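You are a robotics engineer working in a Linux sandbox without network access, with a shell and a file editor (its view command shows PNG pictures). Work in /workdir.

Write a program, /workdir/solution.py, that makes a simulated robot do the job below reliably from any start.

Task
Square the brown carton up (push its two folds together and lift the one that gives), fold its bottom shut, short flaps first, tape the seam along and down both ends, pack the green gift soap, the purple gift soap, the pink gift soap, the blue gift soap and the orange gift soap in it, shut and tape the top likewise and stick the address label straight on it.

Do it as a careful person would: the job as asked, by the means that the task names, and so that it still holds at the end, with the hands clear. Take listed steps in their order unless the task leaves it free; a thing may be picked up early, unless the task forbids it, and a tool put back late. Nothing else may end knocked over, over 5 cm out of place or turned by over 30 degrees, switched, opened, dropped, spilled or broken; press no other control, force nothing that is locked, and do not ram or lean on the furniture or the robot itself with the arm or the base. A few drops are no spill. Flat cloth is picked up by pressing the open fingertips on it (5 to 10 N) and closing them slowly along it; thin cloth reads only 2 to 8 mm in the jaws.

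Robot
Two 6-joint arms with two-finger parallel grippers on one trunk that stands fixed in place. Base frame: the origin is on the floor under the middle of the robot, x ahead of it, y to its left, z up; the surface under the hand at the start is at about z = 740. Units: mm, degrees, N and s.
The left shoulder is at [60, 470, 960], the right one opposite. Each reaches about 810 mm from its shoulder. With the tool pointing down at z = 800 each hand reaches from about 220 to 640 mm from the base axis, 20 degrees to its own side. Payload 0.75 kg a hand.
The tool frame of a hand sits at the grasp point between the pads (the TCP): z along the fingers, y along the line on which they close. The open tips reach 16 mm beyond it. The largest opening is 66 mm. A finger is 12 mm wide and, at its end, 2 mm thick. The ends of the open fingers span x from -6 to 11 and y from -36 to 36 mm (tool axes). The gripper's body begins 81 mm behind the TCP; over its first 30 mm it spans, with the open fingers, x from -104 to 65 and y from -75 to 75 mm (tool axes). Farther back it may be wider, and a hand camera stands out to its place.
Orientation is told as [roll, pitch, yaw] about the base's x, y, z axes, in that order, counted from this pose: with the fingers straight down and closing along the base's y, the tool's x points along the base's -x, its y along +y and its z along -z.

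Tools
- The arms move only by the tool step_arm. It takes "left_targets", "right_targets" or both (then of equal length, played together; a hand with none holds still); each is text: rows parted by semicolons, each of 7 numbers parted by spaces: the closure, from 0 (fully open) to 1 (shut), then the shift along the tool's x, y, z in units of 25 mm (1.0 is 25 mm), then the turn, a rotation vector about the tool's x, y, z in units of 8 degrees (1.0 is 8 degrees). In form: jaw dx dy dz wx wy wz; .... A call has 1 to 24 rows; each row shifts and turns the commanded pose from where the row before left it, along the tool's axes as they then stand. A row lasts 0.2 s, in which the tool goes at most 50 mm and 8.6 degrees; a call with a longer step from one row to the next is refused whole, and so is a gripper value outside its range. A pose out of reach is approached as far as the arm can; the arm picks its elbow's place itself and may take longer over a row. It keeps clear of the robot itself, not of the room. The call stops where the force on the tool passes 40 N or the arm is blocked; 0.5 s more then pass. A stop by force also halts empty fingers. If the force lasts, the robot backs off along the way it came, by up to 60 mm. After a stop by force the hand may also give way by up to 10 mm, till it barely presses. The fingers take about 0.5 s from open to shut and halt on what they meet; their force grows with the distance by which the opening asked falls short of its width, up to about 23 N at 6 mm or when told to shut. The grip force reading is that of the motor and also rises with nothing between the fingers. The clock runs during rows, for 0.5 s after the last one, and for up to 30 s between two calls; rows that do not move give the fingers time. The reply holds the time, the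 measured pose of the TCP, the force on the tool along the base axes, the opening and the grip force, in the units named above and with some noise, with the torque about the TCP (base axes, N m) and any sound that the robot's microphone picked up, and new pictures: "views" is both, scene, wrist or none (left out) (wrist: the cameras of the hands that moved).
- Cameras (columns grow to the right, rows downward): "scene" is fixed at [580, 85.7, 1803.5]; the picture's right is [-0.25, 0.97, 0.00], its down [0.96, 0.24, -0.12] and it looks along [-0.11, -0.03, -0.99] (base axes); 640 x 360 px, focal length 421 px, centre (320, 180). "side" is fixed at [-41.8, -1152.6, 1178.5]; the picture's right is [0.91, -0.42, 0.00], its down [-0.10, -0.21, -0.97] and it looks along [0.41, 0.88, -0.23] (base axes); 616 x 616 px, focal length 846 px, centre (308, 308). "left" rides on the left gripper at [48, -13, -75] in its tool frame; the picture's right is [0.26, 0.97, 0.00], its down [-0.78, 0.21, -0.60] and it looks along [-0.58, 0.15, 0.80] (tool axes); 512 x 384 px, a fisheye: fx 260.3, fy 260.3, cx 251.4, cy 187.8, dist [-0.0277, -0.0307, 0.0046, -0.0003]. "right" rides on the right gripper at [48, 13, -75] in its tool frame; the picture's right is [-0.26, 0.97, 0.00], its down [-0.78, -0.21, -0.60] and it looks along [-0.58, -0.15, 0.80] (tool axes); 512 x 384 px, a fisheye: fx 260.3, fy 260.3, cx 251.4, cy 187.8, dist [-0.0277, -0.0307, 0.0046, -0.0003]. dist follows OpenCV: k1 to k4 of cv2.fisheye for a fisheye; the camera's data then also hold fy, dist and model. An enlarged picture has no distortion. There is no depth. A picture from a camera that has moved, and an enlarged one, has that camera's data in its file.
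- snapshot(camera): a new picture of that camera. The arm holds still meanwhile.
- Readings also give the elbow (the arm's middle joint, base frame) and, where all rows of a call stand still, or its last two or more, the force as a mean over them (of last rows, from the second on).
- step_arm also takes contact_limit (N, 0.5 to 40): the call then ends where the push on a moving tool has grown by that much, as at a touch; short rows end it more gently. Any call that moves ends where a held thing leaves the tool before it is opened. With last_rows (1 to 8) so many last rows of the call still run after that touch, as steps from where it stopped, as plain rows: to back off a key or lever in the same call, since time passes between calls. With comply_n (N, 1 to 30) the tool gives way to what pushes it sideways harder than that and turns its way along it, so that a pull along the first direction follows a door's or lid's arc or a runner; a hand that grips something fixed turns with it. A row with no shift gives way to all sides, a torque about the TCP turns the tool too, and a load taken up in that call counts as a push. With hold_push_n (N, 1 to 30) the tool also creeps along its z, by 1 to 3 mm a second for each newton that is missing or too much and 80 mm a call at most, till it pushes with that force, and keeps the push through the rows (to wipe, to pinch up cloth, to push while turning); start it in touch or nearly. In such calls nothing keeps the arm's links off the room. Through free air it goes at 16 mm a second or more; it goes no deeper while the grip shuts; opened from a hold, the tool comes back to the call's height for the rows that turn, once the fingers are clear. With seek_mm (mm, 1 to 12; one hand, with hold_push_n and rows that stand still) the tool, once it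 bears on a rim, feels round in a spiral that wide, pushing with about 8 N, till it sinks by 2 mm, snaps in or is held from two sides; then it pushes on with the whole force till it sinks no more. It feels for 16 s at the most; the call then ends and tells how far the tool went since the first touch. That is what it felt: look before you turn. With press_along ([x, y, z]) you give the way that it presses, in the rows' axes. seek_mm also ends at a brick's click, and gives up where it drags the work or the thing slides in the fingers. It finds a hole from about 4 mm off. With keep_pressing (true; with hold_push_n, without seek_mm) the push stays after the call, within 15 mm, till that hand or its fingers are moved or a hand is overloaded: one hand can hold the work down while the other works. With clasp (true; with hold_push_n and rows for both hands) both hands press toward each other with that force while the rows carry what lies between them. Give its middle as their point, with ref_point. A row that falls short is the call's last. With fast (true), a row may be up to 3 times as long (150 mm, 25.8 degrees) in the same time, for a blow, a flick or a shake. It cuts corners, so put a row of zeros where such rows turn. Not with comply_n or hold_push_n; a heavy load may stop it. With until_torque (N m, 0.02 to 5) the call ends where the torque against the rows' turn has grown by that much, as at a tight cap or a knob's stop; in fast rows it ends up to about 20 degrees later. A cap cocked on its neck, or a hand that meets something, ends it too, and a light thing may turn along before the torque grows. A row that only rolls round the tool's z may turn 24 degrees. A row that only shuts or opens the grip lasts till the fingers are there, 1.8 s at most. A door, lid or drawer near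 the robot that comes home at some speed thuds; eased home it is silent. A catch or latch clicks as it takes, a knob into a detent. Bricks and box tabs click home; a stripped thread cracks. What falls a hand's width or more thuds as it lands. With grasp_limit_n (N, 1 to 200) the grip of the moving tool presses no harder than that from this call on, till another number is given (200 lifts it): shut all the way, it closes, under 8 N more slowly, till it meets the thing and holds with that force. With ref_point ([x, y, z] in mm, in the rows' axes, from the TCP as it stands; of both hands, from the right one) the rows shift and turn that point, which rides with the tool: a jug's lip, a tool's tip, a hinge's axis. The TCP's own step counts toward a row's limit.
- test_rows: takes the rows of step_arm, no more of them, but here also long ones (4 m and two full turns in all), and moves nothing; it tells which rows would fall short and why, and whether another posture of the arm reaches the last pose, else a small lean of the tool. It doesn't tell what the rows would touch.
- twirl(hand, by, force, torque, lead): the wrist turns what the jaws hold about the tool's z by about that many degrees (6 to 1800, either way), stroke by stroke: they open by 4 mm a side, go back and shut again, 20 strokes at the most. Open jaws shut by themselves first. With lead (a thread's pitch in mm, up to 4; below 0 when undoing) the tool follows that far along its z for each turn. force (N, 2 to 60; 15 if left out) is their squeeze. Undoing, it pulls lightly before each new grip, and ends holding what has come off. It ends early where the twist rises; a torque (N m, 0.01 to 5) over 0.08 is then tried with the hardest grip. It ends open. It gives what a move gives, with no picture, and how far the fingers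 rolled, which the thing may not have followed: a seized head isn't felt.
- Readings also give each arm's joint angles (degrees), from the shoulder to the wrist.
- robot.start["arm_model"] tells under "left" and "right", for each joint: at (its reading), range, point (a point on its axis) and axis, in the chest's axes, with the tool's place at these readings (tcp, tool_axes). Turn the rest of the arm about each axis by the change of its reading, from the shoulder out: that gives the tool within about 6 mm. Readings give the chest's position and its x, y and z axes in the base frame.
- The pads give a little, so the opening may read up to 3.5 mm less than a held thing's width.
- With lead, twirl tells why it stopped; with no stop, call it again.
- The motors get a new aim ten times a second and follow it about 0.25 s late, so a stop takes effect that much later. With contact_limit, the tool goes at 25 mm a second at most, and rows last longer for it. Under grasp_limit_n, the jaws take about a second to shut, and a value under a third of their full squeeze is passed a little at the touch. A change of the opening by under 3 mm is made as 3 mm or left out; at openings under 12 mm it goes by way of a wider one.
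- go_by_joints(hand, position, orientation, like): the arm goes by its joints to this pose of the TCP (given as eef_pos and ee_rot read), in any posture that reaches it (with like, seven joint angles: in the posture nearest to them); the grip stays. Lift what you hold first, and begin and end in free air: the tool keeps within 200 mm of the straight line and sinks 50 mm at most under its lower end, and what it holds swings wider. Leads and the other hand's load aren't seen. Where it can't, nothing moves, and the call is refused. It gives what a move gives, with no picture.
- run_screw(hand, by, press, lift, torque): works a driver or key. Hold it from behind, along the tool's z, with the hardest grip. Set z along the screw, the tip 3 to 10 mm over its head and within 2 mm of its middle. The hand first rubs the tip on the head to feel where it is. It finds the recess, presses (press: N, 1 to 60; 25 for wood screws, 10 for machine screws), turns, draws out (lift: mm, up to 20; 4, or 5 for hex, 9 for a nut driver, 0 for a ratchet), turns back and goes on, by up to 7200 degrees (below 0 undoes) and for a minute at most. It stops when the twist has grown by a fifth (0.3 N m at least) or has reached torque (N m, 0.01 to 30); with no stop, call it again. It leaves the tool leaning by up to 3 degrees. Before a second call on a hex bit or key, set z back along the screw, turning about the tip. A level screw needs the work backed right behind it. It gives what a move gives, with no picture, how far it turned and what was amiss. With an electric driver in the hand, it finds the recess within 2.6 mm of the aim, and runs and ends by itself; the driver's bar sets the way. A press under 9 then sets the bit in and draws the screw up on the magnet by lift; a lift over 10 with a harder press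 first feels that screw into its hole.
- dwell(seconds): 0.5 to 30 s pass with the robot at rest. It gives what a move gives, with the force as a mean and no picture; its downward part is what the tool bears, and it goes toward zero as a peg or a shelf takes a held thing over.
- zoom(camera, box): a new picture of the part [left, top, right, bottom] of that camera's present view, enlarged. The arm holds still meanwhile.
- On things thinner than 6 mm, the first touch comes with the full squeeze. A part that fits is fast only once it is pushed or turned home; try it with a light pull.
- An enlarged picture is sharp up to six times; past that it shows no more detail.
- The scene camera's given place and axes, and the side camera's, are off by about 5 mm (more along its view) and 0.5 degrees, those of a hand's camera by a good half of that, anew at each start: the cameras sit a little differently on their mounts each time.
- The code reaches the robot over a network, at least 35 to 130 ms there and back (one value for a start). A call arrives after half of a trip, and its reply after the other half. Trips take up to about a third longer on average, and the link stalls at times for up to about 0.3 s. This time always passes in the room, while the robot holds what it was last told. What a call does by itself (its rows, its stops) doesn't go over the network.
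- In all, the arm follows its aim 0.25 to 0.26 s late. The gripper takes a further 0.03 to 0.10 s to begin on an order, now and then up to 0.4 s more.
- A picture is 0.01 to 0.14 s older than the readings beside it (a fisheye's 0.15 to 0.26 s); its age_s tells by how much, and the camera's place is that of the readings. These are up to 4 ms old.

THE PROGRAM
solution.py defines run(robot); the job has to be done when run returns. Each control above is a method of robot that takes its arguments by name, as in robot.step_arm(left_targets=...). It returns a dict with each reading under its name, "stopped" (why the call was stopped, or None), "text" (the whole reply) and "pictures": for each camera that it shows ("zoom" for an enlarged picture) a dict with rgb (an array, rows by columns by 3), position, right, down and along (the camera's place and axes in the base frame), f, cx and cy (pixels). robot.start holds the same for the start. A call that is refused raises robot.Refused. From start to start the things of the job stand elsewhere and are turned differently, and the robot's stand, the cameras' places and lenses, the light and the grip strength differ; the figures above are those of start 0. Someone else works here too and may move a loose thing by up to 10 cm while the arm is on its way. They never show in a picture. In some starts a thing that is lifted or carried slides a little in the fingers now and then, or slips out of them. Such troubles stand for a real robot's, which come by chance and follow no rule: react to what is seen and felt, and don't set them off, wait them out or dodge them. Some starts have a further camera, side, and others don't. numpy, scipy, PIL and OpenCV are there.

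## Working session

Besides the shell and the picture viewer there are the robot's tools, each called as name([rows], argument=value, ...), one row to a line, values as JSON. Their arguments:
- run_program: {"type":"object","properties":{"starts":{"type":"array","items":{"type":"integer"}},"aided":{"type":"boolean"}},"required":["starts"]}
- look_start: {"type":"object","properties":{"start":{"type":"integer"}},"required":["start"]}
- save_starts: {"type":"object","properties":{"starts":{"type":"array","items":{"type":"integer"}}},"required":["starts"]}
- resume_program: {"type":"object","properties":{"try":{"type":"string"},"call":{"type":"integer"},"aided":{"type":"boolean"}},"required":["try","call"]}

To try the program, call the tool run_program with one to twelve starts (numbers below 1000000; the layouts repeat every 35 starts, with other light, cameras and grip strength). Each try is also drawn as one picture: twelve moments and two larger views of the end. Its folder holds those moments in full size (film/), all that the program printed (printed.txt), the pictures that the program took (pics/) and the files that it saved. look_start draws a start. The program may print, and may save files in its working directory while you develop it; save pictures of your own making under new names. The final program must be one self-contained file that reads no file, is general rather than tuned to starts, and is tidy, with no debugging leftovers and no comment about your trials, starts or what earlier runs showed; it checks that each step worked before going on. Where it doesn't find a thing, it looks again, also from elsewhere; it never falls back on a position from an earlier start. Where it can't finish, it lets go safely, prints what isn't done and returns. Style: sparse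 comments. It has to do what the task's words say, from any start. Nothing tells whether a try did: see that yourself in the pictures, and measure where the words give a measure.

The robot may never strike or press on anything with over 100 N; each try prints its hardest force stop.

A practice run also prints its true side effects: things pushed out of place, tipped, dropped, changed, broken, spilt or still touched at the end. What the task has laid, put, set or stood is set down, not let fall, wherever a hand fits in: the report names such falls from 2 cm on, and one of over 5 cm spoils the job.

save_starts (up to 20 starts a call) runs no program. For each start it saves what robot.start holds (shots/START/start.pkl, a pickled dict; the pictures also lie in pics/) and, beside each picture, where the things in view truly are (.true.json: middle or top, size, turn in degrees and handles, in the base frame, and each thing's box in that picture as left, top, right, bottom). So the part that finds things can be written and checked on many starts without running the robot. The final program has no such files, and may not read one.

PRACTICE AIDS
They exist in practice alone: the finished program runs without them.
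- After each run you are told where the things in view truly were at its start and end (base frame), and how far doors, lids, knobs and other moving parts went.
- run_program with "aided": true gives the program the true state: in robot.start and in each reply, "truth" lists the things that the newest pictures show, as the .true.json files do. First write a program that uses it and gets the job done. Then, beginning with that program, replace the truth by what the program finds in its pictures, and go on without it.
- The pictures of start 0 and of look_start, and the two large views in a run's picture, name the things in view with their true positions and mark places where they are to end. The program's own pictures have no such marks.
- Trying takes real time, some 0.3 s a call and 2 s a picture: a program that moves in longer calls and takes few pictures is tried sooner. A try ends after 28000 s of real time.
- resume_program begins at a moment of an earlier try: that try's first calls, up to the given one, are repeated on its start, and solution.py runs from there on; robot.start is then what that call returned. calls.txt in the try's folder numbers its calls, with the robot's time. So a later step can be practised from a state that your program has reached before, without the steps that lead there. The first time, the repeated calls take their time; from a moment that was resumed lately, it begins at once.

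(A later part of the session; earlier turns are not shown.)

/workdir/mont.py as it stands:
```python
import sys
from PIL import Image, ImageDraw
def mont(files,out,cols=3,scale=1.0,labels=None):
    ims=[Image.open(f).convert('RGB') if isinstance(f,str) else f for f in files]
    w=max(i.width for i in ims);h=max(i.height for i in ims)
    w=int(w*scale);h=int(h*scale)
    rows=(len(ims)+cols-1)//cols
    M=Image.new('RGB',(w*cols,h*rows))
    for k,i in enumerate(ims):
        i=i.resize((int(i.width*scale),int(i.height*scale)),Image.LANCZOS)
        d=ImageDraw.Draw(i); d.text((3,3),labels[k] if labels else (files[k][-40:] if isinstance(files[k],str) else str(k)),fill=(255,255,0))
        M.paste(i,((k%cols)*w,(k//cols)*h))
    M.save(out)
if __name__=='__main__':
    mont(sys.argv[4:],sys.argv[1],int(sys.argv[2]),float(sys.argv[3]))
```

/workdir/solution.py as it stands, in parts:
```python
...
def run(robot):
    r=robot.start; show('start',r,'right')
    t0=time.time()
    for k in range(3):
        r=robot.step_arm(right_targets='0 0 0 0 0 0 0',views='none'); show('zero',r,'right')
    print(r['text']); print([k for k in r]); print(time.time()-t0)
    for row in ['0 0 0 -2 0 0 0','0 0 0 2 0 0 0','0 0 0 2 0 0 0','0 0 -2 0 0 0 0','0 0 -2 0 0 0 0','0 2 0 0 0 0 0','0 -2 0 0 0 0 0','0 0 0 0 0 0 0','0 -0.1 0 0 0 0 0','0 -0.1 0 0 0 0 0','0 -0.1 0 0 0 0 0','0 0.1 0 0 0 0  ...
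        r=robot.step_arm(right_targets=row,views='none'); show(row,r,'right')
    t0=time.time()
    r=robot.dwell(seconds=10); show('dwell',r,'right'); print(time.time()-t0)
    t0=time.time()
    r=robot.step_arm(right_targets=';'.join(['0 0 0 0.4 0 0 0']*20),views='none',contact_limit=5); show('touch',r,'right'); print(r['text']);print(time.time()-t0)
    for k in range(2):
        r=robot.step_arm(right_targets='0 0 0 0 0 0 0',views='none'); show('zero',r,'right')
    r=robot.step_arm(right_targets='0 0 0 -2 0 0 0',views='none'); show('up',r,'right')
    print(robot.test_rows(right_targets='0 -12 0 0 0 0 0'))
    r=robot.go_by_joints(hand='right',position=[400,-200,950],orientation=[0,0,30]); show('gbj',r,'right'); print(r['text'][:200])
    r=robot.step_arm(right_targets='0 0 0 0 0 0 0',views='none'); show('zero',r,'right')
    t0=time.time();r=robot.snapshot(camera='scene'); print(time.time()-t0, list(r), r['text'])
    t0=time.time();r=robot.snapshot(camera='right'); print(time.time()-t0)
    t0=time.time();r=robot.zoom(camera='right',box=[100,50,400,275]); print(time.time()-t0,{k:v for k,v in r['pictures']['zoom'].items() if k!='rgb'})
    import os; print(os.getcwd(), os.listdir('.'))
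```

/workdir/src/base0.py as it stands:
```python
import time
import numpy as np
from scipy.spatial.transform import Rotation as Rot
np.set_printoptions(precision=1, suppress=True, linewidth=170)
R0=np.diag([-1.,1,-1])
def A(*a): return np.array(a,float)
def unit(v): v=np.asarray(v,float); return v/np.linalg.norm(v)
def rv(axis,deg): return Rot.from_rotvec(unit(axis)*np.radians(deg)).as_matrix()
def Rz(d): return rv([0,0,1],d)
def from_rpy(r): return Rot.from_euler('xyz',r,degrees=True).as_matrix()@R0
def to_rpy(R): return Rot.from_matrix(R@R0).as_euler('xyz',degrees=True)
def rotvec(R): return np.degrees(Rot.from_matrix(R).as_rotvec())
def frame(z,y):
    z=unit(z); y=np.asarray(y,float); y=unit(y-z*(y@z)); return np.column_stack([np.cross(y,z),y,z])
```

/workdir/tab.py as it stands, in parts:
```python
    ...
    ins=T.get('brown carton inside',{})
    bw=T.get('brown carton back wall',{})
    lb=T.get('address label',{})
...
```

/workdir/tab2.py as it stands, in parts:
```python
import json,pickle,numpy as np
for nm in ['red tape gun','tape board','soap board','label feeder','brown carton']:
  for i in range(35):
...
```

```bash
cd /workdir; cat runs/005_start3/printed.txt | head -120
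```

```text
start 0.0 [351.  -21.4 957.5] [-0.7  0.7  0.2] F [-0.1 -0.3 -0.4] 66.0 None
zero 0.8 [351.  -21.1 957.5] [-0.7  0.7  0.2] F [3.8 5.2 2.4] 66.0 None
zero 1.7 [351.  -21.1 957.5] [-0.7  0.7  0.2] F [4.  4.7 2. ] 66.0 None
zero 2.5 [351.  -21.1 957.5] [-0.7  0.7  0.2] F [4.  4.9 3.6] 66.0 None
time_s: 2.5
left_eef_pos: [397.1, 354.0, 1000.2]
left_ee_rot: [0.3, 0.8, -0.1]
left_force: [-1.0, 0.4, -1.5]
left_mean force: [-1.12, 0.3, -0.84]
left_wrist_torque: [-0.11, -0.05, 0.01]
left_finger_gap: 66.0
left_finger_force: 0.0
left_joint angles: [19.0, 1.1, 0.0, 100.2, 0.0, 79.6, 18.9]
left_elbow: [122.1, 448.8, 1259.0]
right_eef_pos: [351.0, -21.1, 957.5]
right_ee_rot: [-0.7, 0.7, 0.2]
right_force: [4.0, 4.9, 3.6]
right_mean force: [3.36, 5.39, 2.51]
right_wrist_torque: [-0.29, 0.11, 0.0]
right_finger_gap: 66.0
right_finger_force: 0.1
right_joint angles: [57.0, 40.0, 0.0, 49.0, 0.2, 92.0, 56.7]
right_elbow: [189.8, -270.0, 1152.1]
right joints allow a turn about the tool's z of: [110.0, -230.0]
chest position: [-0.1, -0.1, 959.9]
chest axes: [[1.0, 0.0, 0.0], [0.0, 1.0, 0.0], [0.0, 0.0, 1.0]]
['stopped', 'text', 'time_s', 'left_eef_pos', 'left_ee_rot', 'left_force', 'left_mean force', 'left_wrist_torque', 'left_finger_gap', 'left_finger_force', 'left_joint angles', 'left_elbow', 'right_eef_pos', 'right_ee_rot', 'right_force', 'right_mean force', 'right_wrist_torque', 'right_finger_gap', 'right_finger_force', 'right_joint angles', 'right_elbow', "right joints allow a turn about the tool's z of", 'chest position', 'chest axes', 'pictures']
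1.878772258758545
0 0 0 -2 0 0 0 3.4 [ 350.7  -22.1 1012.1] [-0.1  0.4  0.2] F [-10.8 -15.3  -6.1] 66.0 None
0 0 0 2 0 0 0 4.4 [350.2 -22.1 947.7] [-1.7  1.4  0.2] F [13.  20.5  2.1] 66.0 None
0 0 0 2 0 0 0 5.2 [349.6 -23.2 906.6] [-0.8  0.8  0.2] F [ 6.2 10.4  1.3] 66.0 None
0 0 -2 0 0 0 0 6.0 [353.8 -73.  901.2] [-1.2  1.2 -0.2] F [ 9.7 11.8 -0.4] 66.0 None
0 0 -2 0 0 0 0 6.9 [ 354.9 -122.1  902.1] [-1.1  1.4 -0.2] F [ 7.6 11.6 -0.9] 66.0 None
0 2 0 0 0 0 0 7.7 [ 303.6 -120.3  904.6] [-1.1  1.2  0.6] F [ 8.2 10.4 -0.8] 66.0 None
0 -2 0 0 0 0 0 8.6 [ 353.8 -122.   910. ] [-0.2  0.6 -0.2] F [-7.7 -9.5 -1.2] 66.0 None
0 0 0 0 0 0 0 9.4 [ 354.5 -120.8  910.3] [-0.2  0.6 -0.1] F [-8.  -9.4 -1.7] 66.0 None
0 -0.1 0 0 0 0 0 10.2 [ 354.3 -121.1  910.3] [-0.3  0.6  0. ] F [-7.2 -7.5 -2.4] 66.0 None
0 -0.1 0 0 0 0 0 11.1 [ 355.1 -121.3  911. ] [-0.2  0.6  0.1] F [-7.8 -8.2 -0.9] 66.0 None
0 -0.1 0 0 0 0 0 11.9 [ 357.6 -121.4  911.6] [-0.2  0.6  0.1] F [-7.5 -8.9 -0.9] 66.0 None
0 0.1 0 0 0 0 0 12.8 [ 357.6 -121.5  911.3] [-0.2  0.6  0.1] F [1.8 2.  1. ] 66.0 None
0 0.1 0 0 0 0 0 13.6 [ 355.5 -121.2  910.3] [-0.4  0.8  0.2] F [4.3 4.  2. ] 66.0 None
0 0.1 0 0 0 0 0 14.4 [ 352.8 -122.5  907.5] [-0.8  1.1  0.2] F [6.8 7.8 0.6] 66.0 None
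0 0 0 0.1 0 0 0 15.3 [ 352.4 -122.3  906.2] [-0.7  1.   0.2] F [5.  7.2 1.5] 66.0 None
0 0 0 0.1 0 0 0 16.1 [ 353.  -121.6  905.4] [-0.4  0.8  0.2] F [4.1 4.8 1.4] 66.0 None
0 0 0 -0.1 0 0 0 16.9 [ 352.9 -121.8  905.2] [-0.5  0.8  0.2] F [4.6 4.1 0.5] 66.0 None
0 0 0 -0.1 0 0 0 17.8 [ 352.1 -122.7  905.3] [-0.7  1.   0.2] F [ 2.1  2.7 -2.9] 66.0 None
0 0 0 -0.1 0 0 0 18.6 [ 351.3 -123.8  905.3] [-1.   1.3  0.2] F [-1.2 -2.2 -4.7] 66.0 None
0 0 0 -0.1 0 0 0 19.4 [ 350.8 -123.5  906.7] [-1.1  1.4  0.2] F [ 0.1 -0.2 -5.7] 66.0 None
dwell 30.1 [ 350.8 -123.4  906.7] [-1.1  1.4  0.2] F [ 0.8 -0.4 -5.6] 66.0 None
7.049407005310059
touch 31.4 [ 351.6 -122.1  903.7] [-0.5  0.9  0.2] F [ 3.4  2.9 -2.1] 66.0 stopped in row 2 (right hand): the force on the tool changed by as much as was asked; the commanded pose now lies on the row's line, as far along as the tool got
time_s: 31.4
left_eef_pos: [397.1, 354.0, 1000.2]
left_ee_rot: [0.3, 0.8, -0.1]
left_force: [-1.1, 0.7, -0.3]
left_wrist_torque: [-0.12, -0.04, 0.0]
left_finger_gap: 66.0
left_finger_force: 0.0
left_joint angles: [19.0, 1.1, 0.0, 100.2, -0.1, 79.6, 18.9]
left_elbow: [122.1, 448.8, 1259.0]
right_eef_pos: [351.6, -122.1, 903.7]
right_ee_rot: [-0.5, 0.9, 0.2]
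right_force: [3.4, 2.9, -2.1]
right_wrist_torque: [0.27, -0.19, 0.03]
right_finger_gap: 66.0
right_finger_force: 0.0
right_joint angles: [49.9, 24.1, 0.0, 86.6, 0.4, 70.3, 49.5]
right_elbow: [174.0, -335.1, 1210.1]
right joints allow a turn about the tool's z of: [120.0, -220.0]
chest position: [-0.1, -0.1, 959.9]
chest axes: [[1.0, 0.0, 0.0], [0.0, 1.0, 0.0], [0.0, 0.0, 1.0]]
stopped in row 2 (right hand): the force on the tool changed by as much as was asked; the commanded pose now lies on the row's line, as far along as the tool got
1.1544702053070068
zero 32.2 [ 351.6 -122.1  903.7] [-0.6  0.9  0.2] F [ 0.1 -1.  -2.2] 66.0 None
zero 33.1 [ 351.6 -122.1  903.7] [-0.6  0.9  0.2] F [ 0.3  0.1 -2.4] 66.0 None
up 33.9 [ 350.9 -123.5  943.4] [-1.3  1.5  0.2] F [ 2.2  1.8 -5.7] 66.0 None
{'stopped': None, 'text': 'right hand would fall short: row 1 (row 1: the arm is stretched; short by 141.0 mm and 0.0 degrees; no clear posture reaches the last pose from here)', 'right hand would fall short': 'row 1 (row 1: the arm is stretched; short by 141.0 mm and 0.0 degrees; no clear posture reaches the last pose from here)', 'pictures': {}}
gbj 35.4 [ 398.3 -200.9  936.4] [-0.3  2.  29.8] F [11.8  8.6 -1.2] 66.0 None
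time_s: 35.4
left_eef_pos: [397.1, 354.0, 1000.2]
left_ee_rot: [0.3, 0.8, -0.1]
left_force: [-2.2, 0.4, -1.3]
left_wrist_torque: [-0.12, -0.04, 0.02]
left_finger_gap: 66.0
left_finger_force: 0.0
left_
zero 36.2 [ 398.2 -200.9  936.4] [-0.3  2.  29.8] F [11.1 10.5 -1.6] 66.0 None
0.4809138774871826 ['stopped', 'text', 'taken', 'pictures'] taken
0.9372713565826416
0.5658156871795654 {'position': array([ 352.4, -213.6, 1012.4]), 'right': array([-0.3,  1. , -0. ]), 'down': array([0.8, 0.2, 0.6]), 'along': array([ 0.6,  0.1, -0.8]), 'f': 333.2, 'cx': 259.2, 'cy': 306.1, 'age_s': 0.199}
/workdir/runs/005_start3 ['.link', 'solution.py', 'printed.txt', 'pics']
```

```bash
cd /workdir
cat > src/arm0.py <<'E'
SIDE={'left':-1.,'right':1.}
LIM=np.array([[-175,175],[-104,70],[2,178],[-175,175],[-105,126],[-175,175]],float)
def Ry(d): return rv([0,1,0],d)
def shoulder(h): return A(60,-470*SIDE[h],960)
def fk(h,q):
    s=SIDE[h]; B=Rz(s*q[0]); U=B@Ry(q[1]); F=B@Ry(q[1]+q[2])
    w=shoulder(h)+U@A(60,0,300)+F@A(0,0,300)
    R=F@Rz(s*q[3])@Ry(q[4])@Rz(s*q[5])
    return w+199.7*R[:,2],R
def wrap(a): return (a+180)%360-180
def ik_all(h,p,R):
    s=SIDE[h]; w=p-199.7*R[:,2]-shoulder(h)
    d=np.linalg.norm(w); U=np.hypot(60,300)
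    if d>U+299: return []
    psi=np.degrees(np.arctan2(w[1],w[0]))
    a=np.degrees(np.arccos(np.clip((U*U+d*d-300**2)/(2*U*d),-1,1)))
    e=180-np.degrees(np.arccos(np.clip((U*U+300**2-d*d)/(2*U*300),-1,1)))
    up=np.degrees(np.arctan2(np.hypot(w[0],w[1]),w[2]))-a
    q2=up-11.31; q4=e+11.31
    W=(Rz(psi)@Ry(q2+q4)).T@R
    out=[]
    for sg in (1,-1):
        b=sg*np.degrees(np.arccos(np.clip(W[2,2],-1,1)))
        al=np.degrees(np.arctan2(sg*W[1,2],sg*W[0,2])); ga=np.degrees(np.arctan2(sg*W[2,1],-sg*W[2,0]))
        out.append(A(s*psi,q2,q4,s*al,b,s*ga))
    return out
def margin(q): return float(np.min(np.minimum(q-LIM[:,0],LIM[:,1]-q)))
def ik(h,p,R,near=None):
    c=[q for q in ik_all(h,p,R) if margin(q)>0]
    if not c: return None
    if near is None: return c[0]
    return min(c,key=lambda q:np.abs(q-near).max())
def aim(az,el,roll=0):
    "tool pointing toward azimuth az, el degrees below level; roll 0: jaws close level, fisheye below/behind"
    return Rz(az)@Ry(90+el)@Rz(roll)
class Hand:
    def __init__(s,name): s.name=name; s.jaw=0.
class Bot:
    def __init__(s,robot):
        s.robot=robot; s.H={h:Hand(h) for h in SIDE}; s.truth={}; s.n=0
        s.take(robot.start)
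        for H in s.H.values(): H.cp,H.cR=H.p.copy(),H.R.copy()
        s.L,s.R=s.H['left'],s.H['right']
    def take(s,r):
        s.r=r
        if 'left_eef_pos' in r:
            s.t=r['time_s']
            for h,H in s.H.items():
                H.p=np.array(r[h+'_eef_pos'],float); H.R=from_rpy(r[h+'_ee_rot']); H.F=np.array(r.get(h+'_mean force',r[h+'_force']),float)
                H.T=np.array(r[h+'_wrist_torque']); H.gap=r[h+'_finger_gap']; H.ff=r[h+'_finger_force']
                H.q=np.delete(np.array(r[h+'_joint angles'],float),2)
        for t in r.get('truth',None) or []: s.truth[t['name'].replace('brown carton ','')]=dict(t,t=s.t)
        return r
    def call(s,f,**k):
        s.n+=1
        return s.take(getattr(s.robot,f)(**k))
    def play(s,paths,**kw):
        "paths: {hand: [(p,R,jaw),...]} one entry a row"
        n=max(len(v) for v in paths.values())
        paths={h:list(v)+[v[-1]]*(n-len(v)) for h,v in paths.items()}
        for i in range(0,n,24):
            args={}; st={}
            for h,v in paths.items():
                H=s.H[h]; p,R=H.cp,H.cR; rows=[]; st[h]=[p]
                for (p2,R2,j) in v[i:i+24]:
                    d=R.T@(p2-p)/25; w=rotvec(R.T@R2)/8
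                    rows.append('%.4f %.5f %.5f %.5f %.5f %.5f %.5f'%(j,*d,*w)); p,R=p2,R2
                args[h+'_targets']=';'.join(rows)
            r=s.call('step_arm',views='none',**args,**kw)
            for h,v in paths.items():
                H=s.H[h]; H.cp,H.cR,H.jaw=v[min(i+24,n)-1]
                if r['stopped']: H.cp,H.cR=H.p.copy(),H.R.copy()
            if r['stopped']:
                print('STOP',s.n,r['stopped']); return r
            for ln in r['text'].split('\n'):
                if any(w in ln for w in('short','sound','heard','click','thud')): print('NOTE',s.n,ln)
        return r
    def line(s,h,way,v=100,w=30,n=None):
        "way: list of (p,R[,jaw]); None keeps"
        H=s.H[h]; p,R,j=H.cp,H.cR,H.jaw; out=[]
        for wp in way:
            p2=p if wp[0] is None else np.array(wp[0],float); R2=R if len(wp)<2 or wp[1] is None else wp[1]; j=wp[2] if len(wp)>2 else j
            r=rotvec(R.T@R2); k=n or max(1,int(np.ceil(max(np.linalg.norm(p2-p)/(v*.2),np.linalg.norm(r)/(min(w,42)*.2)))))
            for i in range(1,k+1): out.append((p+(p2-p)*i/k,R@Rot.from_rotvec(np.radians(r)*i/k).as_matrix(),j))
            p,R=p2,R2
        return out
    def move(s,h,*way,v=100,w=40,**kw): return s.play({h:s.line(h,way,v,w)},**kw)
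    def both(s,wl,wr,v=100,w=40,**kw): return s.play({'left':s.line('left',wl,v,w),'right':s.line('right',wr,v,w)},**kw)
    def grip(s,h,j,rows=3,**kw): H=s.H[h]; return s.play({h:[(H.cp,H.cR,j)]*rows},**kw)
    def jump(s,h,p,R,q=None):
        H=s.H[h]; q=ik(h,np.array(p,float),R) if q is None else q
        assert q is not None,('unreachable',h,p)
        r=s.call('go_by_joints',hand=h,position=[float(x) for x in p],orientation=[float(x) for x in to_rpy(R)],like=[float(x) for x in np.insert(q,2,0)])
        H.cp,H.cR=np.array(p,float),R
        if r['stopped']: print('STOP',r['stopped'])
    def settle(s,h,p,R=None,n=3,tol=1.5):
        H=s.H[h]
        for i in range(n):
            e=np.array(p)-H.p
            if np.linalg.norm(e)<tol: break
            cR=H.cR if R is None else Rot.from_rotvec(0.7*np.radians(rotvec(R@H.R.T))).as_matrix()@H.cR
            s.move(h,(H.cp+0.8*e,cR),v=40)
    def show(s,tag,h=None):
        for H in ([s.H[h]] if h else s.H.values()):
            print(f'#{s.n} {tag} {H.name[0]} p',H.p,'cmd-p',H.cp-H.p,'F',H.F,'gap',H.gap)
    def snap(s,cam): return s.call('snapshot',camera=cam)['pictures'][cam]
    def zoom(s,cam,X,size):
        p=s.cams[cam]; Hh,W=p['rgb'].shape[:2]
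        d=np.array(X)-p['position']; z=d@p['along']; c=A(p['cx']+p['f']*(d@p['right'])/z,p['cy']+p['f']*(d@p['down'])/z)
        hh=min(size*p['f']/z/2,Hh/2); w=hh*W/Hh
        c=np.clip(c,[w,hh],[W-w,Hh-hh])
        return s.call('zoom',camera=cam,box=[int(c[0]-w),int(c[1]-hh),int(c[0]+w),int(c[1]+hh)])['pictures']['zoom']
    def carton(s):
        T=s.truth; o=[]
        for k in ['right wall','left wall','back wall','left bottom flap','right bottom flap','front bottom flap','back bottom flap','left top flap','right top flap','front top flap','back top flap']:
            if k in T and T[k]['t']>=s.t-1.5: o.append(''.join(w[0] for w in k.split()[:2])+'=%.0f'%T[k]['now'])
        c=T.get('brown carton')
        if c and c['t']>=s.t-1.5: o.append('C%s y%.0f t%.0f'%(c['centre'],c['yaw'],c['tilt']))
        print(f'#{s.n} carton',' '.join(o))
E
cat > src/dev.py <<'E'
import pickle,os,glob
def begin(robot,frm=None,start=None):
    "frm: (run dir, call) when resumed"
    b=Bot(robot)
    if frm:
        S=pickle.load(open(f'/workdir/runs/{frm[0]}/state.pkl','rb'))
        b.n=frm[1]; b.log={k:v for k,v in S['log'].items() if k<=b.n}; b.cams=S['cams']
        for h,H in b.H.items(): H.cp,H.cR,H.jaw=b.log[b.n][h]
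    else:
        b.log={}; b.cams=robot.start['pictures']
    return b
def mark(b,tag=''):
    b.log[b.n]={h:(H.cp,H.cR,H.jaw) for h,H in b.H.items()}
    pickle.dump({'log':b.log,'cams':b.cams},open('state.pkl','wb')); print('MARK',b.n,tag,'t',b.t)
E
cat > src/e2.py <<'E'
def run(robot):
    b=begin(robot)
    C=A(445,65,740)
    def look(tag):
        b.zoom('side',C+[0,-50,70],480); b.carton(); b.show(tag)
    RL=aim(-40,70,0); RR=aim(55,60,0)
    RL=frame(aim(-45,70)[:,2],[0,1,0]); RR=frame(aim(60,60)[:,2],[0,1,0])
    pl=A(425,190,800); pr=A(415,-213,810)
    b.both([(pl+[0,0,80],RL,1)],[(pr+[0,0,80],RR,1)],v=200)
    b.both([(pl,RL,1)],[(pr,RR,1)])
    b.settle('left',pl,RL); b.settle('right',pr,RR)
    look('above')
    b.zoom('side',pl+[0,0,-10],150);b.zoom('side',pr+[0,0,-10],150)
    b.zoom('scene',pl+[0,0,-10],150);b.zoom('scene',pr+[0,0,-10],150)
    b.snap('left'); b.snap('right')
    mark(b)
    for k in range(6):
        b.both([(b.L.cp-[0,0,9],)],[(b.R.cp-[0,0,10],)],v=30); b.show('down')
    look('down')
    b.zoom('side',pl+[0,0,-40],150);b.zoom('side',pr+[0,0,-40],150)
    b.zoom('scene',pl+[0,0,-40],150);b.zoom('scene',pr+[0,0,-40],150)
    mark(b)
E
cat > mk.sh <<'E'
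#!/bin/bash
cd /workdir; cat src/base0.py src/arm0.py src/dev.py "$@" > solution.py
E
chmod +x mk.sh; ./mk.sh src/e2.py; python3 -c "
from solution import *
print(fk('left',A(39.14,1.75,97.49,0,81.69,38.96)),fk('right',A(57.36,41.87,45.61,0.01,93.59,57.07)))
RL=frame(aim(-45,70)[:,2],[0,1,0]); RR=frame(aim(60,60)[:,2],[0,1,0])
print(ik('left',A(425,190,800),RL),ik('right',A(415,-213,810),RR))
for h in SIDE:
  q=A(30,10,80,40,50,-70);print(ik(h,*fk(h,q)))
"
```

```text
(array([ 340.8,  241.5, 1010.2]), array([[-1.,  0., -0.],
       [ 0.,  1.,  0.],
       [ 0.,  0., -1.]])) (array([351.7, -14.5, 956.9]), array([[-1., -0., -0.],
       [-0.,  1., -0.],
       [ 0., -0., -1.]]))
[ 36.2  25.8 110.4   7.3  24.2  28.2] [ 29.2  21.  120.7  52.1  18.9 -21.5]
[ 30.  10.  80.  40.  50. -70.]
[ 30.  10.  80.  40.  50. -70.]
```

run_program(starts=[3], aided=true)

```text
start 3: the program ran to its end; ended at 15 s after 24 calls; force stops 1, the hardest at 47 N; side effects: parcel back is still touched; picture: runs/006_start3/film.png
truly, at the start (base frame, mm): brown carton middle [445.0, 65.0, 742.0], turned -90.0 degrees; green gift soap middle [340.0, 258.0, 764.0], turned -5.0 degrees; brown carton inside top [405.0, 65.0, 818.0], turned -90.0 degrees; purple gift soap middle [449.0, 242.0, 764.0], turned -13.0 degrees; pink gift soap middle [353.0, 342.0, 764.0], turned -11.0 degrees; blue gift soap middle [461.0, 326.0, 764.0], turned -3.0 degrees; orange gift soap middle [420.0, 418.0, 764.0], turned -6.0 degrees; address label middle [362.0, -396.0, 824.0], turned -90.0 degrees; brown carton back bottom flap middle [361.0, -85.0, 751.0], turned to 0.0 degrees (shut 90.0, open 0.0); brown carton front bottom flap middle [361.0, 65.0, 742.0], turned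 to 0.0 degrees (shut 90.0, open 0.0); brown carton back wall middle [445.0, -85.0, 751.0], turned to 178.0 degrees (shut 90.0, open 0.0); brown carton right bottom flap middle [365.0, -120.0, 744.0], turned to -0.0 degrees (shut 90.0, open 0.0); brown carton left bottom flap middle [365.0, 100.0, 748.0], turned to 0.0 degrees (shut 90.0, open 0.0); brown carton left wall middle [445.0, 100.0, 748.0], turned to 2.0 degrees (shut 90.0, open 0.0); soap board middle [407.0, 334.0, 744.0], turned -9.0 degrees; brown carton back top flap middle [529.0, -85.0, 751.0], turned to 0.0 degrees (shut 90.0, open 0.0)
truly, at the end (base frame, mm): brown carton middle [445.0, 66.0, 742.0], turned -90.0 degrees; green gift soap middle [340.0, 258.0, 764.0], turned -5.0 degrees; brown carton inside top [406.0, 66.0, 818.0], turned -90.0 degrees; purple gift soap middle [449.0, 242.0, 764.0], turned -13.0 degrees; pink gift soap middle [353.0, 342.0, 764.0], turned -11.0 degrees; blue gift soap middle [461.0, 326.0, 764.0], turned -3.0 degrees; orange gift soap middle [420.0, 418.0, 764.0], turned -6.0 degrees; address label middle [362.0, -396.0, 824.0], turned -90.0 degrees; red tape gun middle [452.0, -270.0, 778.0], turned 0.0 degrees; brown carton right wall middle [445.0, -119.0, 744.0], turned to 2.0 degrees (shut 90.0, open 0.0); brown carton left wall middle [445.0, 101.0, 748.0], turned to 2.0 degrees (shut 90.0, open 0.0); brown carton right bottom flap middle [365.0, -119.0, 744.0], turned to -0.0 degrees (shut 90.0, open 0.0); brown carton left bottom flap middle [365.0, 101.0, 748.0], turned to 0.0 degrees (shut 90.0, open 0.0); brown carton back wall middle [445.0, -84.0, 751.0], turned to 178.0 degrees (shut 90.0, open 0.0); brown carton back bottom flap middle [361.0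, -84.0, 751.0], turned to 0.0 degrees (shut 90.0, open 0.0); tape board middle [443.0, -330.0, 744.0], turned -90.0 degrees
truly, parts that move: brown carton back bottom flap turns from 90 (shut) to 0 (open) degrees: 0 at the start, 0 to 0 on the way, 0 at the end; brown carton front bottom flap turns from 90 (shut) to 0 (open) degrees: 0 at the start, 0 to 0 on the way, 0 at the end; brown carton back wall turns from 90 (shut) to 0 (open) degrees: 178 at the start, 178 to 178 on the way, 178 at the end; brown carton right bottom flap turns from 90 (shut) to 0 (open) degrees: -0 at the start, -0 to -0 on the way, -0 at the end; brown carton left bottom flap turns from 90 (shut) to 0 (open) degrees: 0 at the start, 0 to 0 on the way, 0 at the end; brown carton left wall turns from 90 (shut) to 0 (open) degrees: 2 at the start, 2 to 2 on the way, 2 at the end; brown carton back top flap turns from 90 (shut) to 0 (open) degrees: 0 at the start, 0 to 0 on the way, 0 at the end; brown carton left top flap turns from 90 (shut) to 0 (open) degrees: 0 at the start, 0 to 0 on the way, 0 at the end
#7 carton lw=2 bw=178 lb=0 rb=-0 bb=0 lt=0 C[445.0, 65.0, 742.0] y-90 t0
#7 above l p [425.6 190.6 799.3] cmd-p [-4.4 -0.2 -3.9] F [ 1.9 -1.5  3.7] gap 0.0
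#7 above r p [ 415.2 -212.7  809.4] cmd-p [-1.7 -5.5 -6.5] F [2.3 0.7 3.6] gap 0.0
MARK 13  t 6.6
#14 down l p [425.2 190.5 791.5] cmd-p [-4.  -0.1 -5.1] F [ 2.  -1.   5.2] gap 0.0
#14 down r p [ 415.5 -212.7  799.7] cmd-p [-2.  -5.5 -6.8] F [1.5 0.1 3.5] gap 0.0
#15 down l p [425.7 190.2 781.7] cmd-p [-4.5  0.2 -4.3] F [ 1.6 -1.6  4.4] gap 0.0
#15 down r p [ 415.7 -212.3  790. ] cmd-p [-2.2 -5.9 -7.1] F [ 1.3 -0.2  4.8] gap 0.0
#16 down l p [425.7 190.2 772.8] cmd-p [-4.5  0.2 -4.4] F [ 1.4 -0.9  4.8] gap 0.0
#16 down r p [ 414.9 -213.5  779.3] cmd-p [-1.4 -4.7 -6.4] F [-2.8 -1.1  4. ] gap 0.0
#17 down l p [425.1 190.5 765.3] cmd-p [-3.9 -0.1 -5.9] F [ 1.1 -3.1  4. ] gap 0.0
#17 down r p [ 413.4 -213.8  769.7] cmd-p [ 0.1 -4.4 -6.8] F [-6.  -4.9 11.4] gap 0.0
#18 down l p [424.3 191.2 756.8] cmd-p [-3.1 -0.8 -6.4] F [-3.5  3.3 10.3] gap 0.0
#18 down r p [ 417.2 -211.8  766.9] cmd-p [ -3.7  -6.4 -14. ] F [-14.9  -8.9  29.9] gap 0.0
STOP 19 stopped in row 2 (right hand): the force on the tool passed its limit at 47 N (the readings are from after the stop); the commanded pose is now the measured one
#19 down l p [423.9 191.3 757. ] cmd-p [0. 0. 0.] F [-2.3  2.4  5. ] gap 0.0
#19 down r p [ 419.8 -212.1  768.1] cmd-p [0. 0. 0.] F [-2.2 -0.9  1.6] gap 0.0
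#20 carton rw=2 lw=2 bw=178 lb=0 rb=-0 bb=0 C[445.0, 66.0, 742.0] y-90 t0
#20 down l p [423.9 191.3 757. ] cmd-p [0. 0. 0.] F [-2.3  2.4  5. ] gap 0.0
#20 down r p [ 419.8 -212.1  768.1] cmd-p [0. 0. 0.] F [-2.2 -0.9  1.6] gap 0.0
MARK 24  t 14.1
```

```bash
cd /workdir; cat > last.sh <<'E'
#!/bin/bash
# last.sh cols scale [first] [last] [rundir]: montage of the program's pictures of the newest run
cd /workdir; d=${5:-$(ls -d runs/* | tail -1)}
f=$(ls $d/pics/*.png | grep -v '/000_' | sed -n "${3:-1},${4:-999}p")
python3 mont.py v/a.png $1 $2 $f; echo $d $(echo $f | wc -w)
E
chmod +x last.sh; ./last.sh 4 0.75
```

```text
runs/006_start3 12
```

View /workdir/v/a.png

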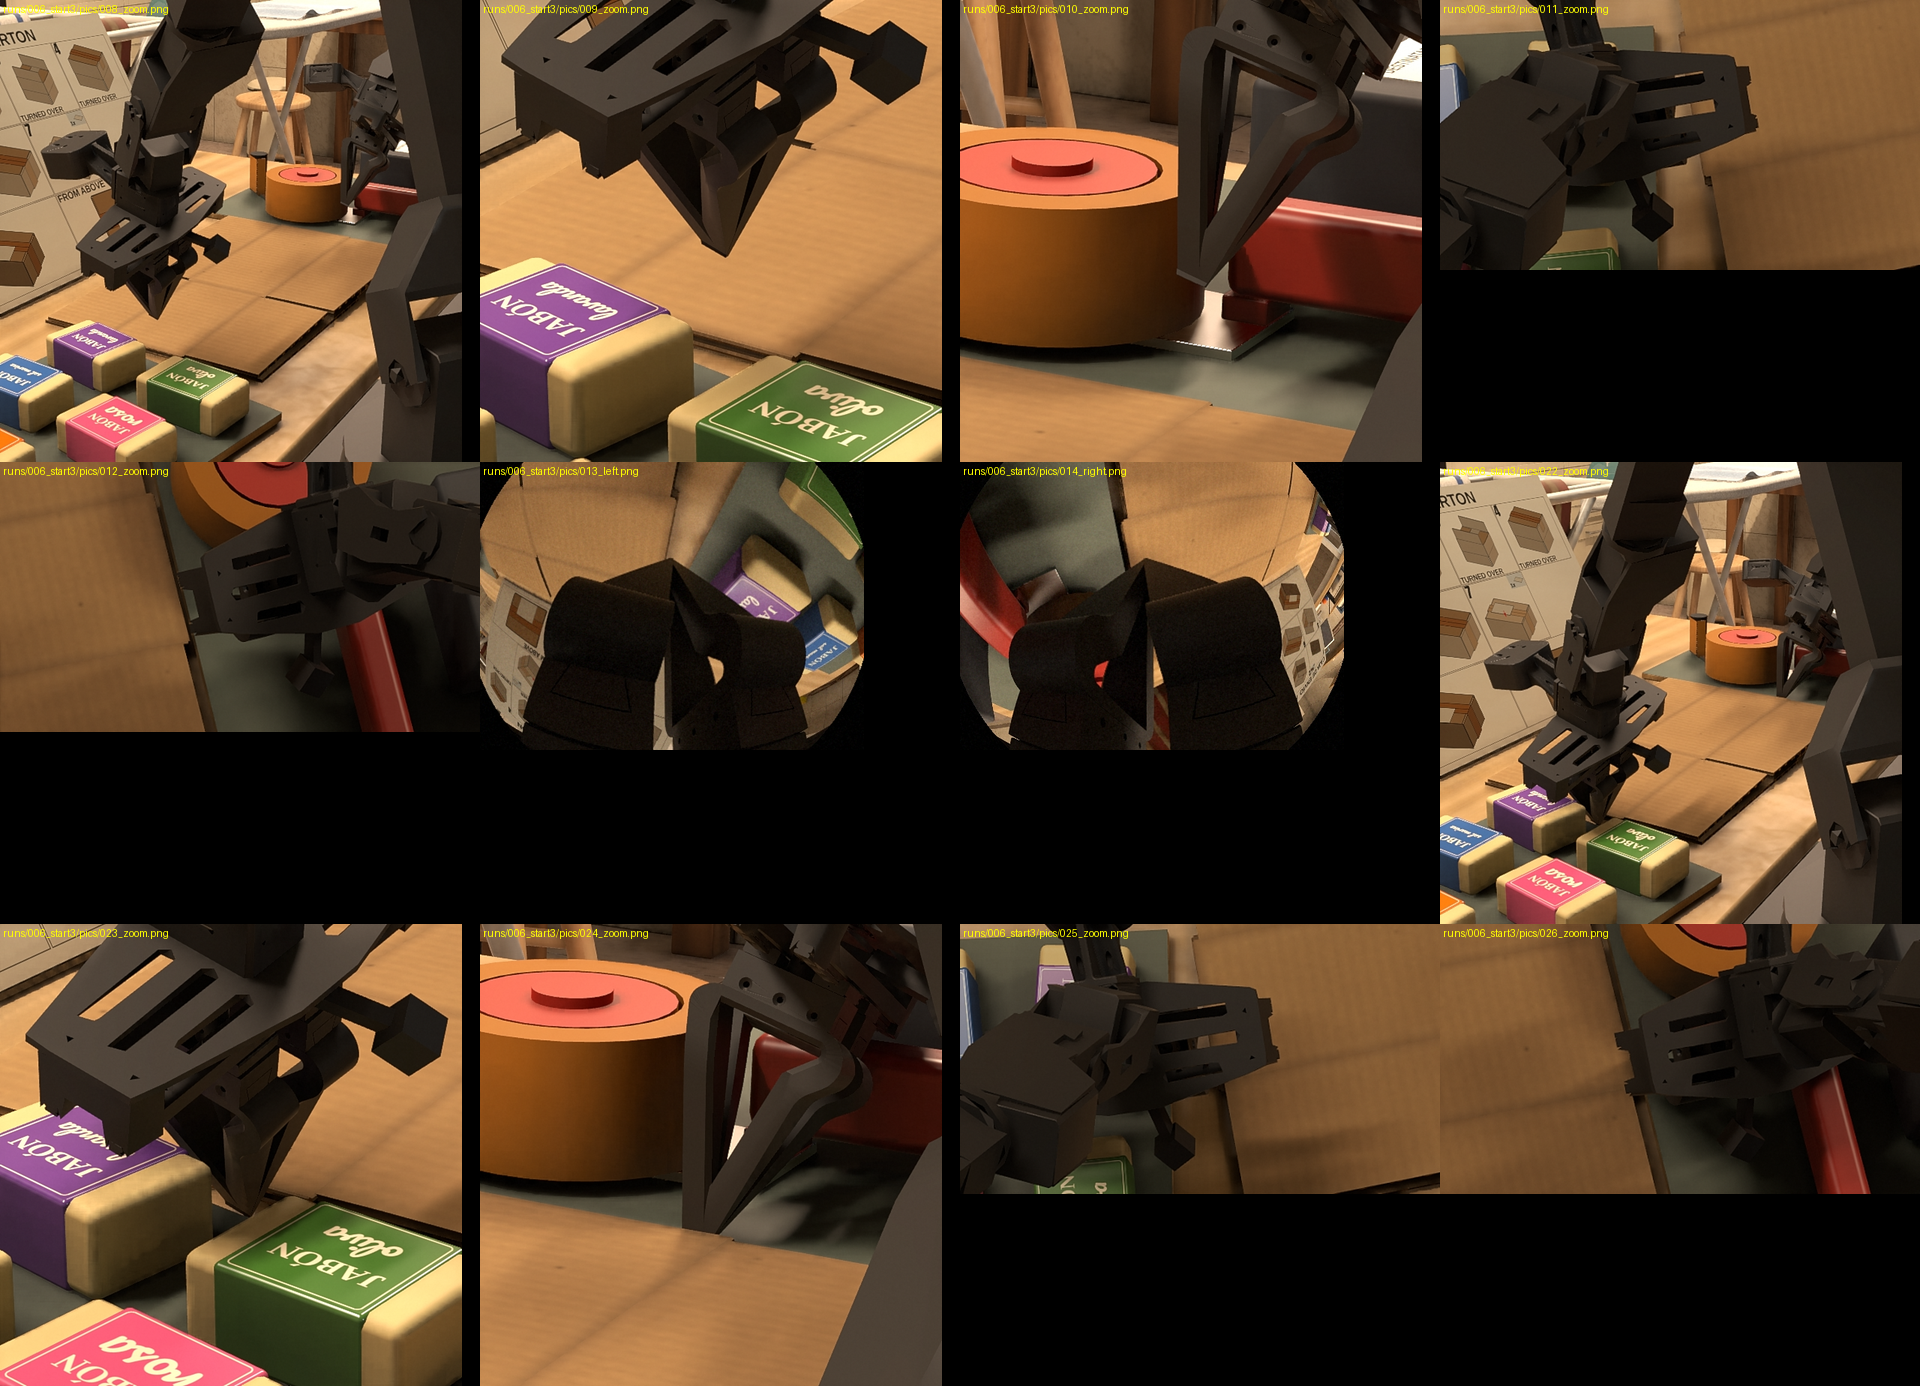

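```bash
cd /workdir; cat > src/e2.py <<'E'
def run(robot):
    b=begin(robot,('006_start3',24))
    C=A(445,65,740)
    def look(tag):
        b.zoom('side',C+[0,-50,90],480); b.carton(); b.show(tag)
    b.both([(b.L.cp+[0,-9,0],)],[(b.R.cp+[0,4,0],)],v=20); look('press')
    p0=b.R.cp.copy()
    def arc(t): return p0+A(0,150*(np.cos(np.radians(2))-np.cos(np.radians(t)))+min(t/5,3),150*(np.sin(np.radians(t))-np.sin(np.radians(2))))
    t0=2
    for t1 in (12,30,60,90,115):
        b.move('right',*[(arc(t),) for t in np.linspace(t0,t1,5)[1:]],v=40); t0=t1
        look(t1); mark(b)
    b.move('right',(b.R.cp+[0,-60,40],),(b.R.cp+[0,-200,40],),v=60); look('free')
    b.call('dwell',seconds=5); look('later')
    mark(b)
E
./mk.sh src/e2.py
```

```text
(no output)
```

resume_program(try="006_start3", call=24, aided=true)

```text
start 3: the program ran to its end; ended at 40 s after 16 calls; force stops 1, the hardest at 47 N; side effects: none; picture: runs/007_start3/film.png
truly, at the start (base frame, mm): brown carton middle [445.0, 65.0, 742.0], turned -90.0 degrees; green gift soap middle [340.0, 258.0, 764.0], turned -5.0 degrees; brown carton inside top [405.0, 65.0, 818.0], turned -90.0 degrees; purple gift soap middle [449.0, 242.0, 764.0], turned -13.0 degrees; pink gift soap middle [353.0, 342.0, 764.0], turned -11.0 degrees; blue gift soap middle [461.0, 326.0, 764.0], turned -3.0 degrees; orange gift soap middle [420.0, 418.0, 764.0], turned -6.0 degrees; address label middle [362.0, -396.0, 824.0], turned -90.0 degrees; brown carton back bottom flap middle [361.0, -85.0, 751.0], turned to 0.0 degrees (shut 90.0, open 0.0); brown carton front bottom flap middle [361.0, 65.0, 742.0], turned to 0.0 degrees (shut 90.0, open 0.0); brown carton back wall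 middle [445.0, -85.0, 751.0], turned to 178.0 degrees (shut 90.0, open 0.0); brown carton right bottom flap middle [365.0, -120.0, 744.0], turned to -0.0 degrees (shut 90.0, open 0.0); brown carton left bottom flap middle [365.0, 100.0, 748.0], turned to 0.0 degrees (shut 90.0, open 0.0); brown carton left wall middle [445.0, 100.0, 748.0], turned to 2.0 degrees (shut 90.0, open 0.0); soap board middle [407.0, 334.0, 744.0], turned -9.0 degrees; brown carton back top flap middle [529.0, -85.0, 751.0], turned to 0.0 degrees (shut 90.0, open 0.0)
truly, at the end (base frame, mm): brown carton middle [446.0, 67.0, 742.0], turned -90.0 degrees; green gift soap middle [340.0, 258.0, 764.0], turned -5.0 degrees; brown carton inside top [406.0, 67.0, 818.0], turned -90.0 degrees; purple gift soap middle [449.0, 242.0, 764.0], turned -13.0 degrees; pink gift soap middle [353.0, 342.0, 764.0], turned -11.0 degrees; blue gift soap middle [461.0, 326.0, 764.0], turned -3.0 degrees; orange gift soap middle [420.0, 418.0, 764.0], turned -6.0 degrees; address label middle [362.0, -396.0, 824.0], turned -90.0 degrees; brown carton left wall middle [446.0, 102.0, 748.0], turned to 2.0 degrees (shut 90.0, open 0.0); brown carton left bottom flap middle [366.0, 103.0, 748.0], turned to 0.0 degrees (shut 90.0, open 0.0); brown carton left top flap middle [526.0, 102.0, 748.0], turned to 0.0 degrees (shut 90.0, open 0.0); brown carton front bottom flap middle [362.0, 68.0, 742.0], turned to 0.0 degrees (shut 90.0, open 0.0); soap board middle [407.0, 334.0, 744.0], turned -9.0 degrees; brown carton front top flap middle [530.0, 66.0, 742.0], turned to 0.0 degrees (shut 90.0, open 0.0); red tape gun middle [452.0, -270.0, 778.0], turned 0.0 degrees; brown carton right bottom flap middle [364.0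, -117.0, 744.0], turned to -0.0 degrees (shut 90.0, open 0.0)
truly, parts that move: brown carton back bottom flap turns from 90 (shut) to 0 (open) degrees: 0 at the start, 0 to 0 on the way, 0 at the end; brown carton front bottom flap turns from 90 (shut) to 0 (open) degrees: 0 at the start, 0 to 0 on the way, 0 at the end; brown carton back wall turns from 90 (shut) to 0 (open) degrees: 178 at the start, 178 to 178 on the way, 178 at the end; brown carton right bottom flap turns from 90 (shut) to 0 (open) degrees: -0 at the start, -0 to -0 on the way, -0 at the end; brown carton left bottom flap turns from 90 (shut) to 0 (open) degrees: 0 at the start, 0 to 0 on the way, 0 at the end; brown carton left wall turns from 90 (shut) to 0 (open) degrees: 2 at the start, 2 to 2 on the way, 2 at the end; brown carton back top flap turns from 90 (shut) to 0 (open) degrees: 0 at the start, 0 to 0 on the way, 0 at the end; brown carton left top flap turns from 90 (shut) to 0 (open) degrees: 0 at the start, 0 to 0 on the way, 0 at the end
#26 carton lw=2 bw=178 lb=0 rb=-0 bb=0 lt=0 C[445.0, 66.0, 742.0] y-90 t0
#26 press l p [425.5 183.4 759.6] cmd-p [-1.6 -1.1 -2.6] F [-8.3  5.7  3.6] gap 0.0
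#26 press r p [ 419.9 -211.4  768.7] cmd-p [-0.1  3.3 -0.6] F [-5.4 -5.4  6.2] gap 0.0
#28 carton lw=2 bw=178 lb=0 rb=-0 fb=0 bb=0 lt=0 C[446.0, 67.0, 742.0] y-90 t0
#28 12 l p [425.5 183.4 759.6] cmd-p [-1.6 -1.1 -2.6] F [-7.2  5.8  2.6] gap 0.0
#28 12 r p [ 415.6 -206.6  783.7] cmd-p [ 4.2  4.1 10.4] F [ 1.1  0.4 -7.9] gap 0.0
MARK 28  t 17.8
#30 carton lw=2 bw=178 lb=0 rb=-0 fb=0 bb=0 lt=0 C[446.0, 67.0, 742.0] y-90 t0
#30 30 l p [425.5 183.4 759.6] cmd-p [-1.6 -1.1 -2.6] F [-6.9  7.1  2.9] gap 0.0
#30 30 r p [ 416.8 -189.2  827.1] cmd-p [ 3.   4.1 10.8] F [ 0.4 -0.1 -8.1] gap 0.0
MARK 30  t 20.1
#32 carton lw=2 bw=178 lb=0 rb=-0 fb=0 bb=0 lt=0 C[446.0, 67.0, 742.0] y-90 t0
#32 60 l p [425.5 183.4 759.6] cmd-p [-1.6 -1.1 -2.6] F [-6.9  6.5  2.2] gap 0.0
#32 60 r p [ 417.4 -133.4  883.8] cmd-p [2.4 3.2 9. ] F [-1.6 -1.1 -5.4] gap 0.0
MARK 32  t 23.3
#34 carton lw=2 bw=178 lb=0 fb=0 bb=0 lt=0 ft=0 C[446.0, 67.0, 742.0] y-90 t0
#34 90 l p [425.5 183.4 759.6] cmd-p [-1.6 -1.1 -2.6] F [-7.4  5.8  3. ] gap 0.0
#34 90 r p [418.9 -57.9 912.5] cmd-p [0.9 2.7 0.4] F [-7.1 -8.6 -0.6] gap 0.0
MARK 34  t 26.5
#36 carton lw=2 bw=178 lb=0 fb=0 bb=0 lt=0 ft=0 C[446.0, 67.0, 742.0] y-90 t0
#36 115 l p [425.5 183.4 759.6] cmd-p [-1.6 -1.1 -2.6] F [-6.8  5.8  3.6] gap 0.0
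#36 115 r p [419.1   5.3 896.9] cmd-p [0.7 2.9 1.9] F [ -7.6 -10.6   0.1] gap 0.0
MARK 36  t 29.7
#38 carton lw=2 lb=0 rb=-0 fb=0 lt=0 ft=0 C[446.0, 67.0, 742.0] y-90 t0
#38 free l p [425.5 183.4 759.6] cmd-p [-1.6 -1.1 -2.6] F [-7.7  5.9  3.9] gap 0.0
#38 free r p [ 418.9 -192.   932.9] cmd-p [0.9 0.2 5.9] F [ 9.3  7.2 -2.4] gap 0.0
#40 carton lw=2 lb=0 rb=-0 fb=0 lt=0 ft=0 C[446.0, 67.0, 742.0] y-90 t0
#40 later l p [425.5 183.4 759.6] cmd-p [-1.6 -1.1 -2.6] F [-7.2  6.   3.1] gap 0.0
#40 later r p [ 418.7 -192.1  932.7] cmd-p [1.1 0.3 6.1] F [ 9.9  6.7 -2.6] gap 0.0
MARK 40  t 40.1
```

```bash
cd /workdir; ./last.sh 4 0.6
```

```text
runs/007_start3 9
```

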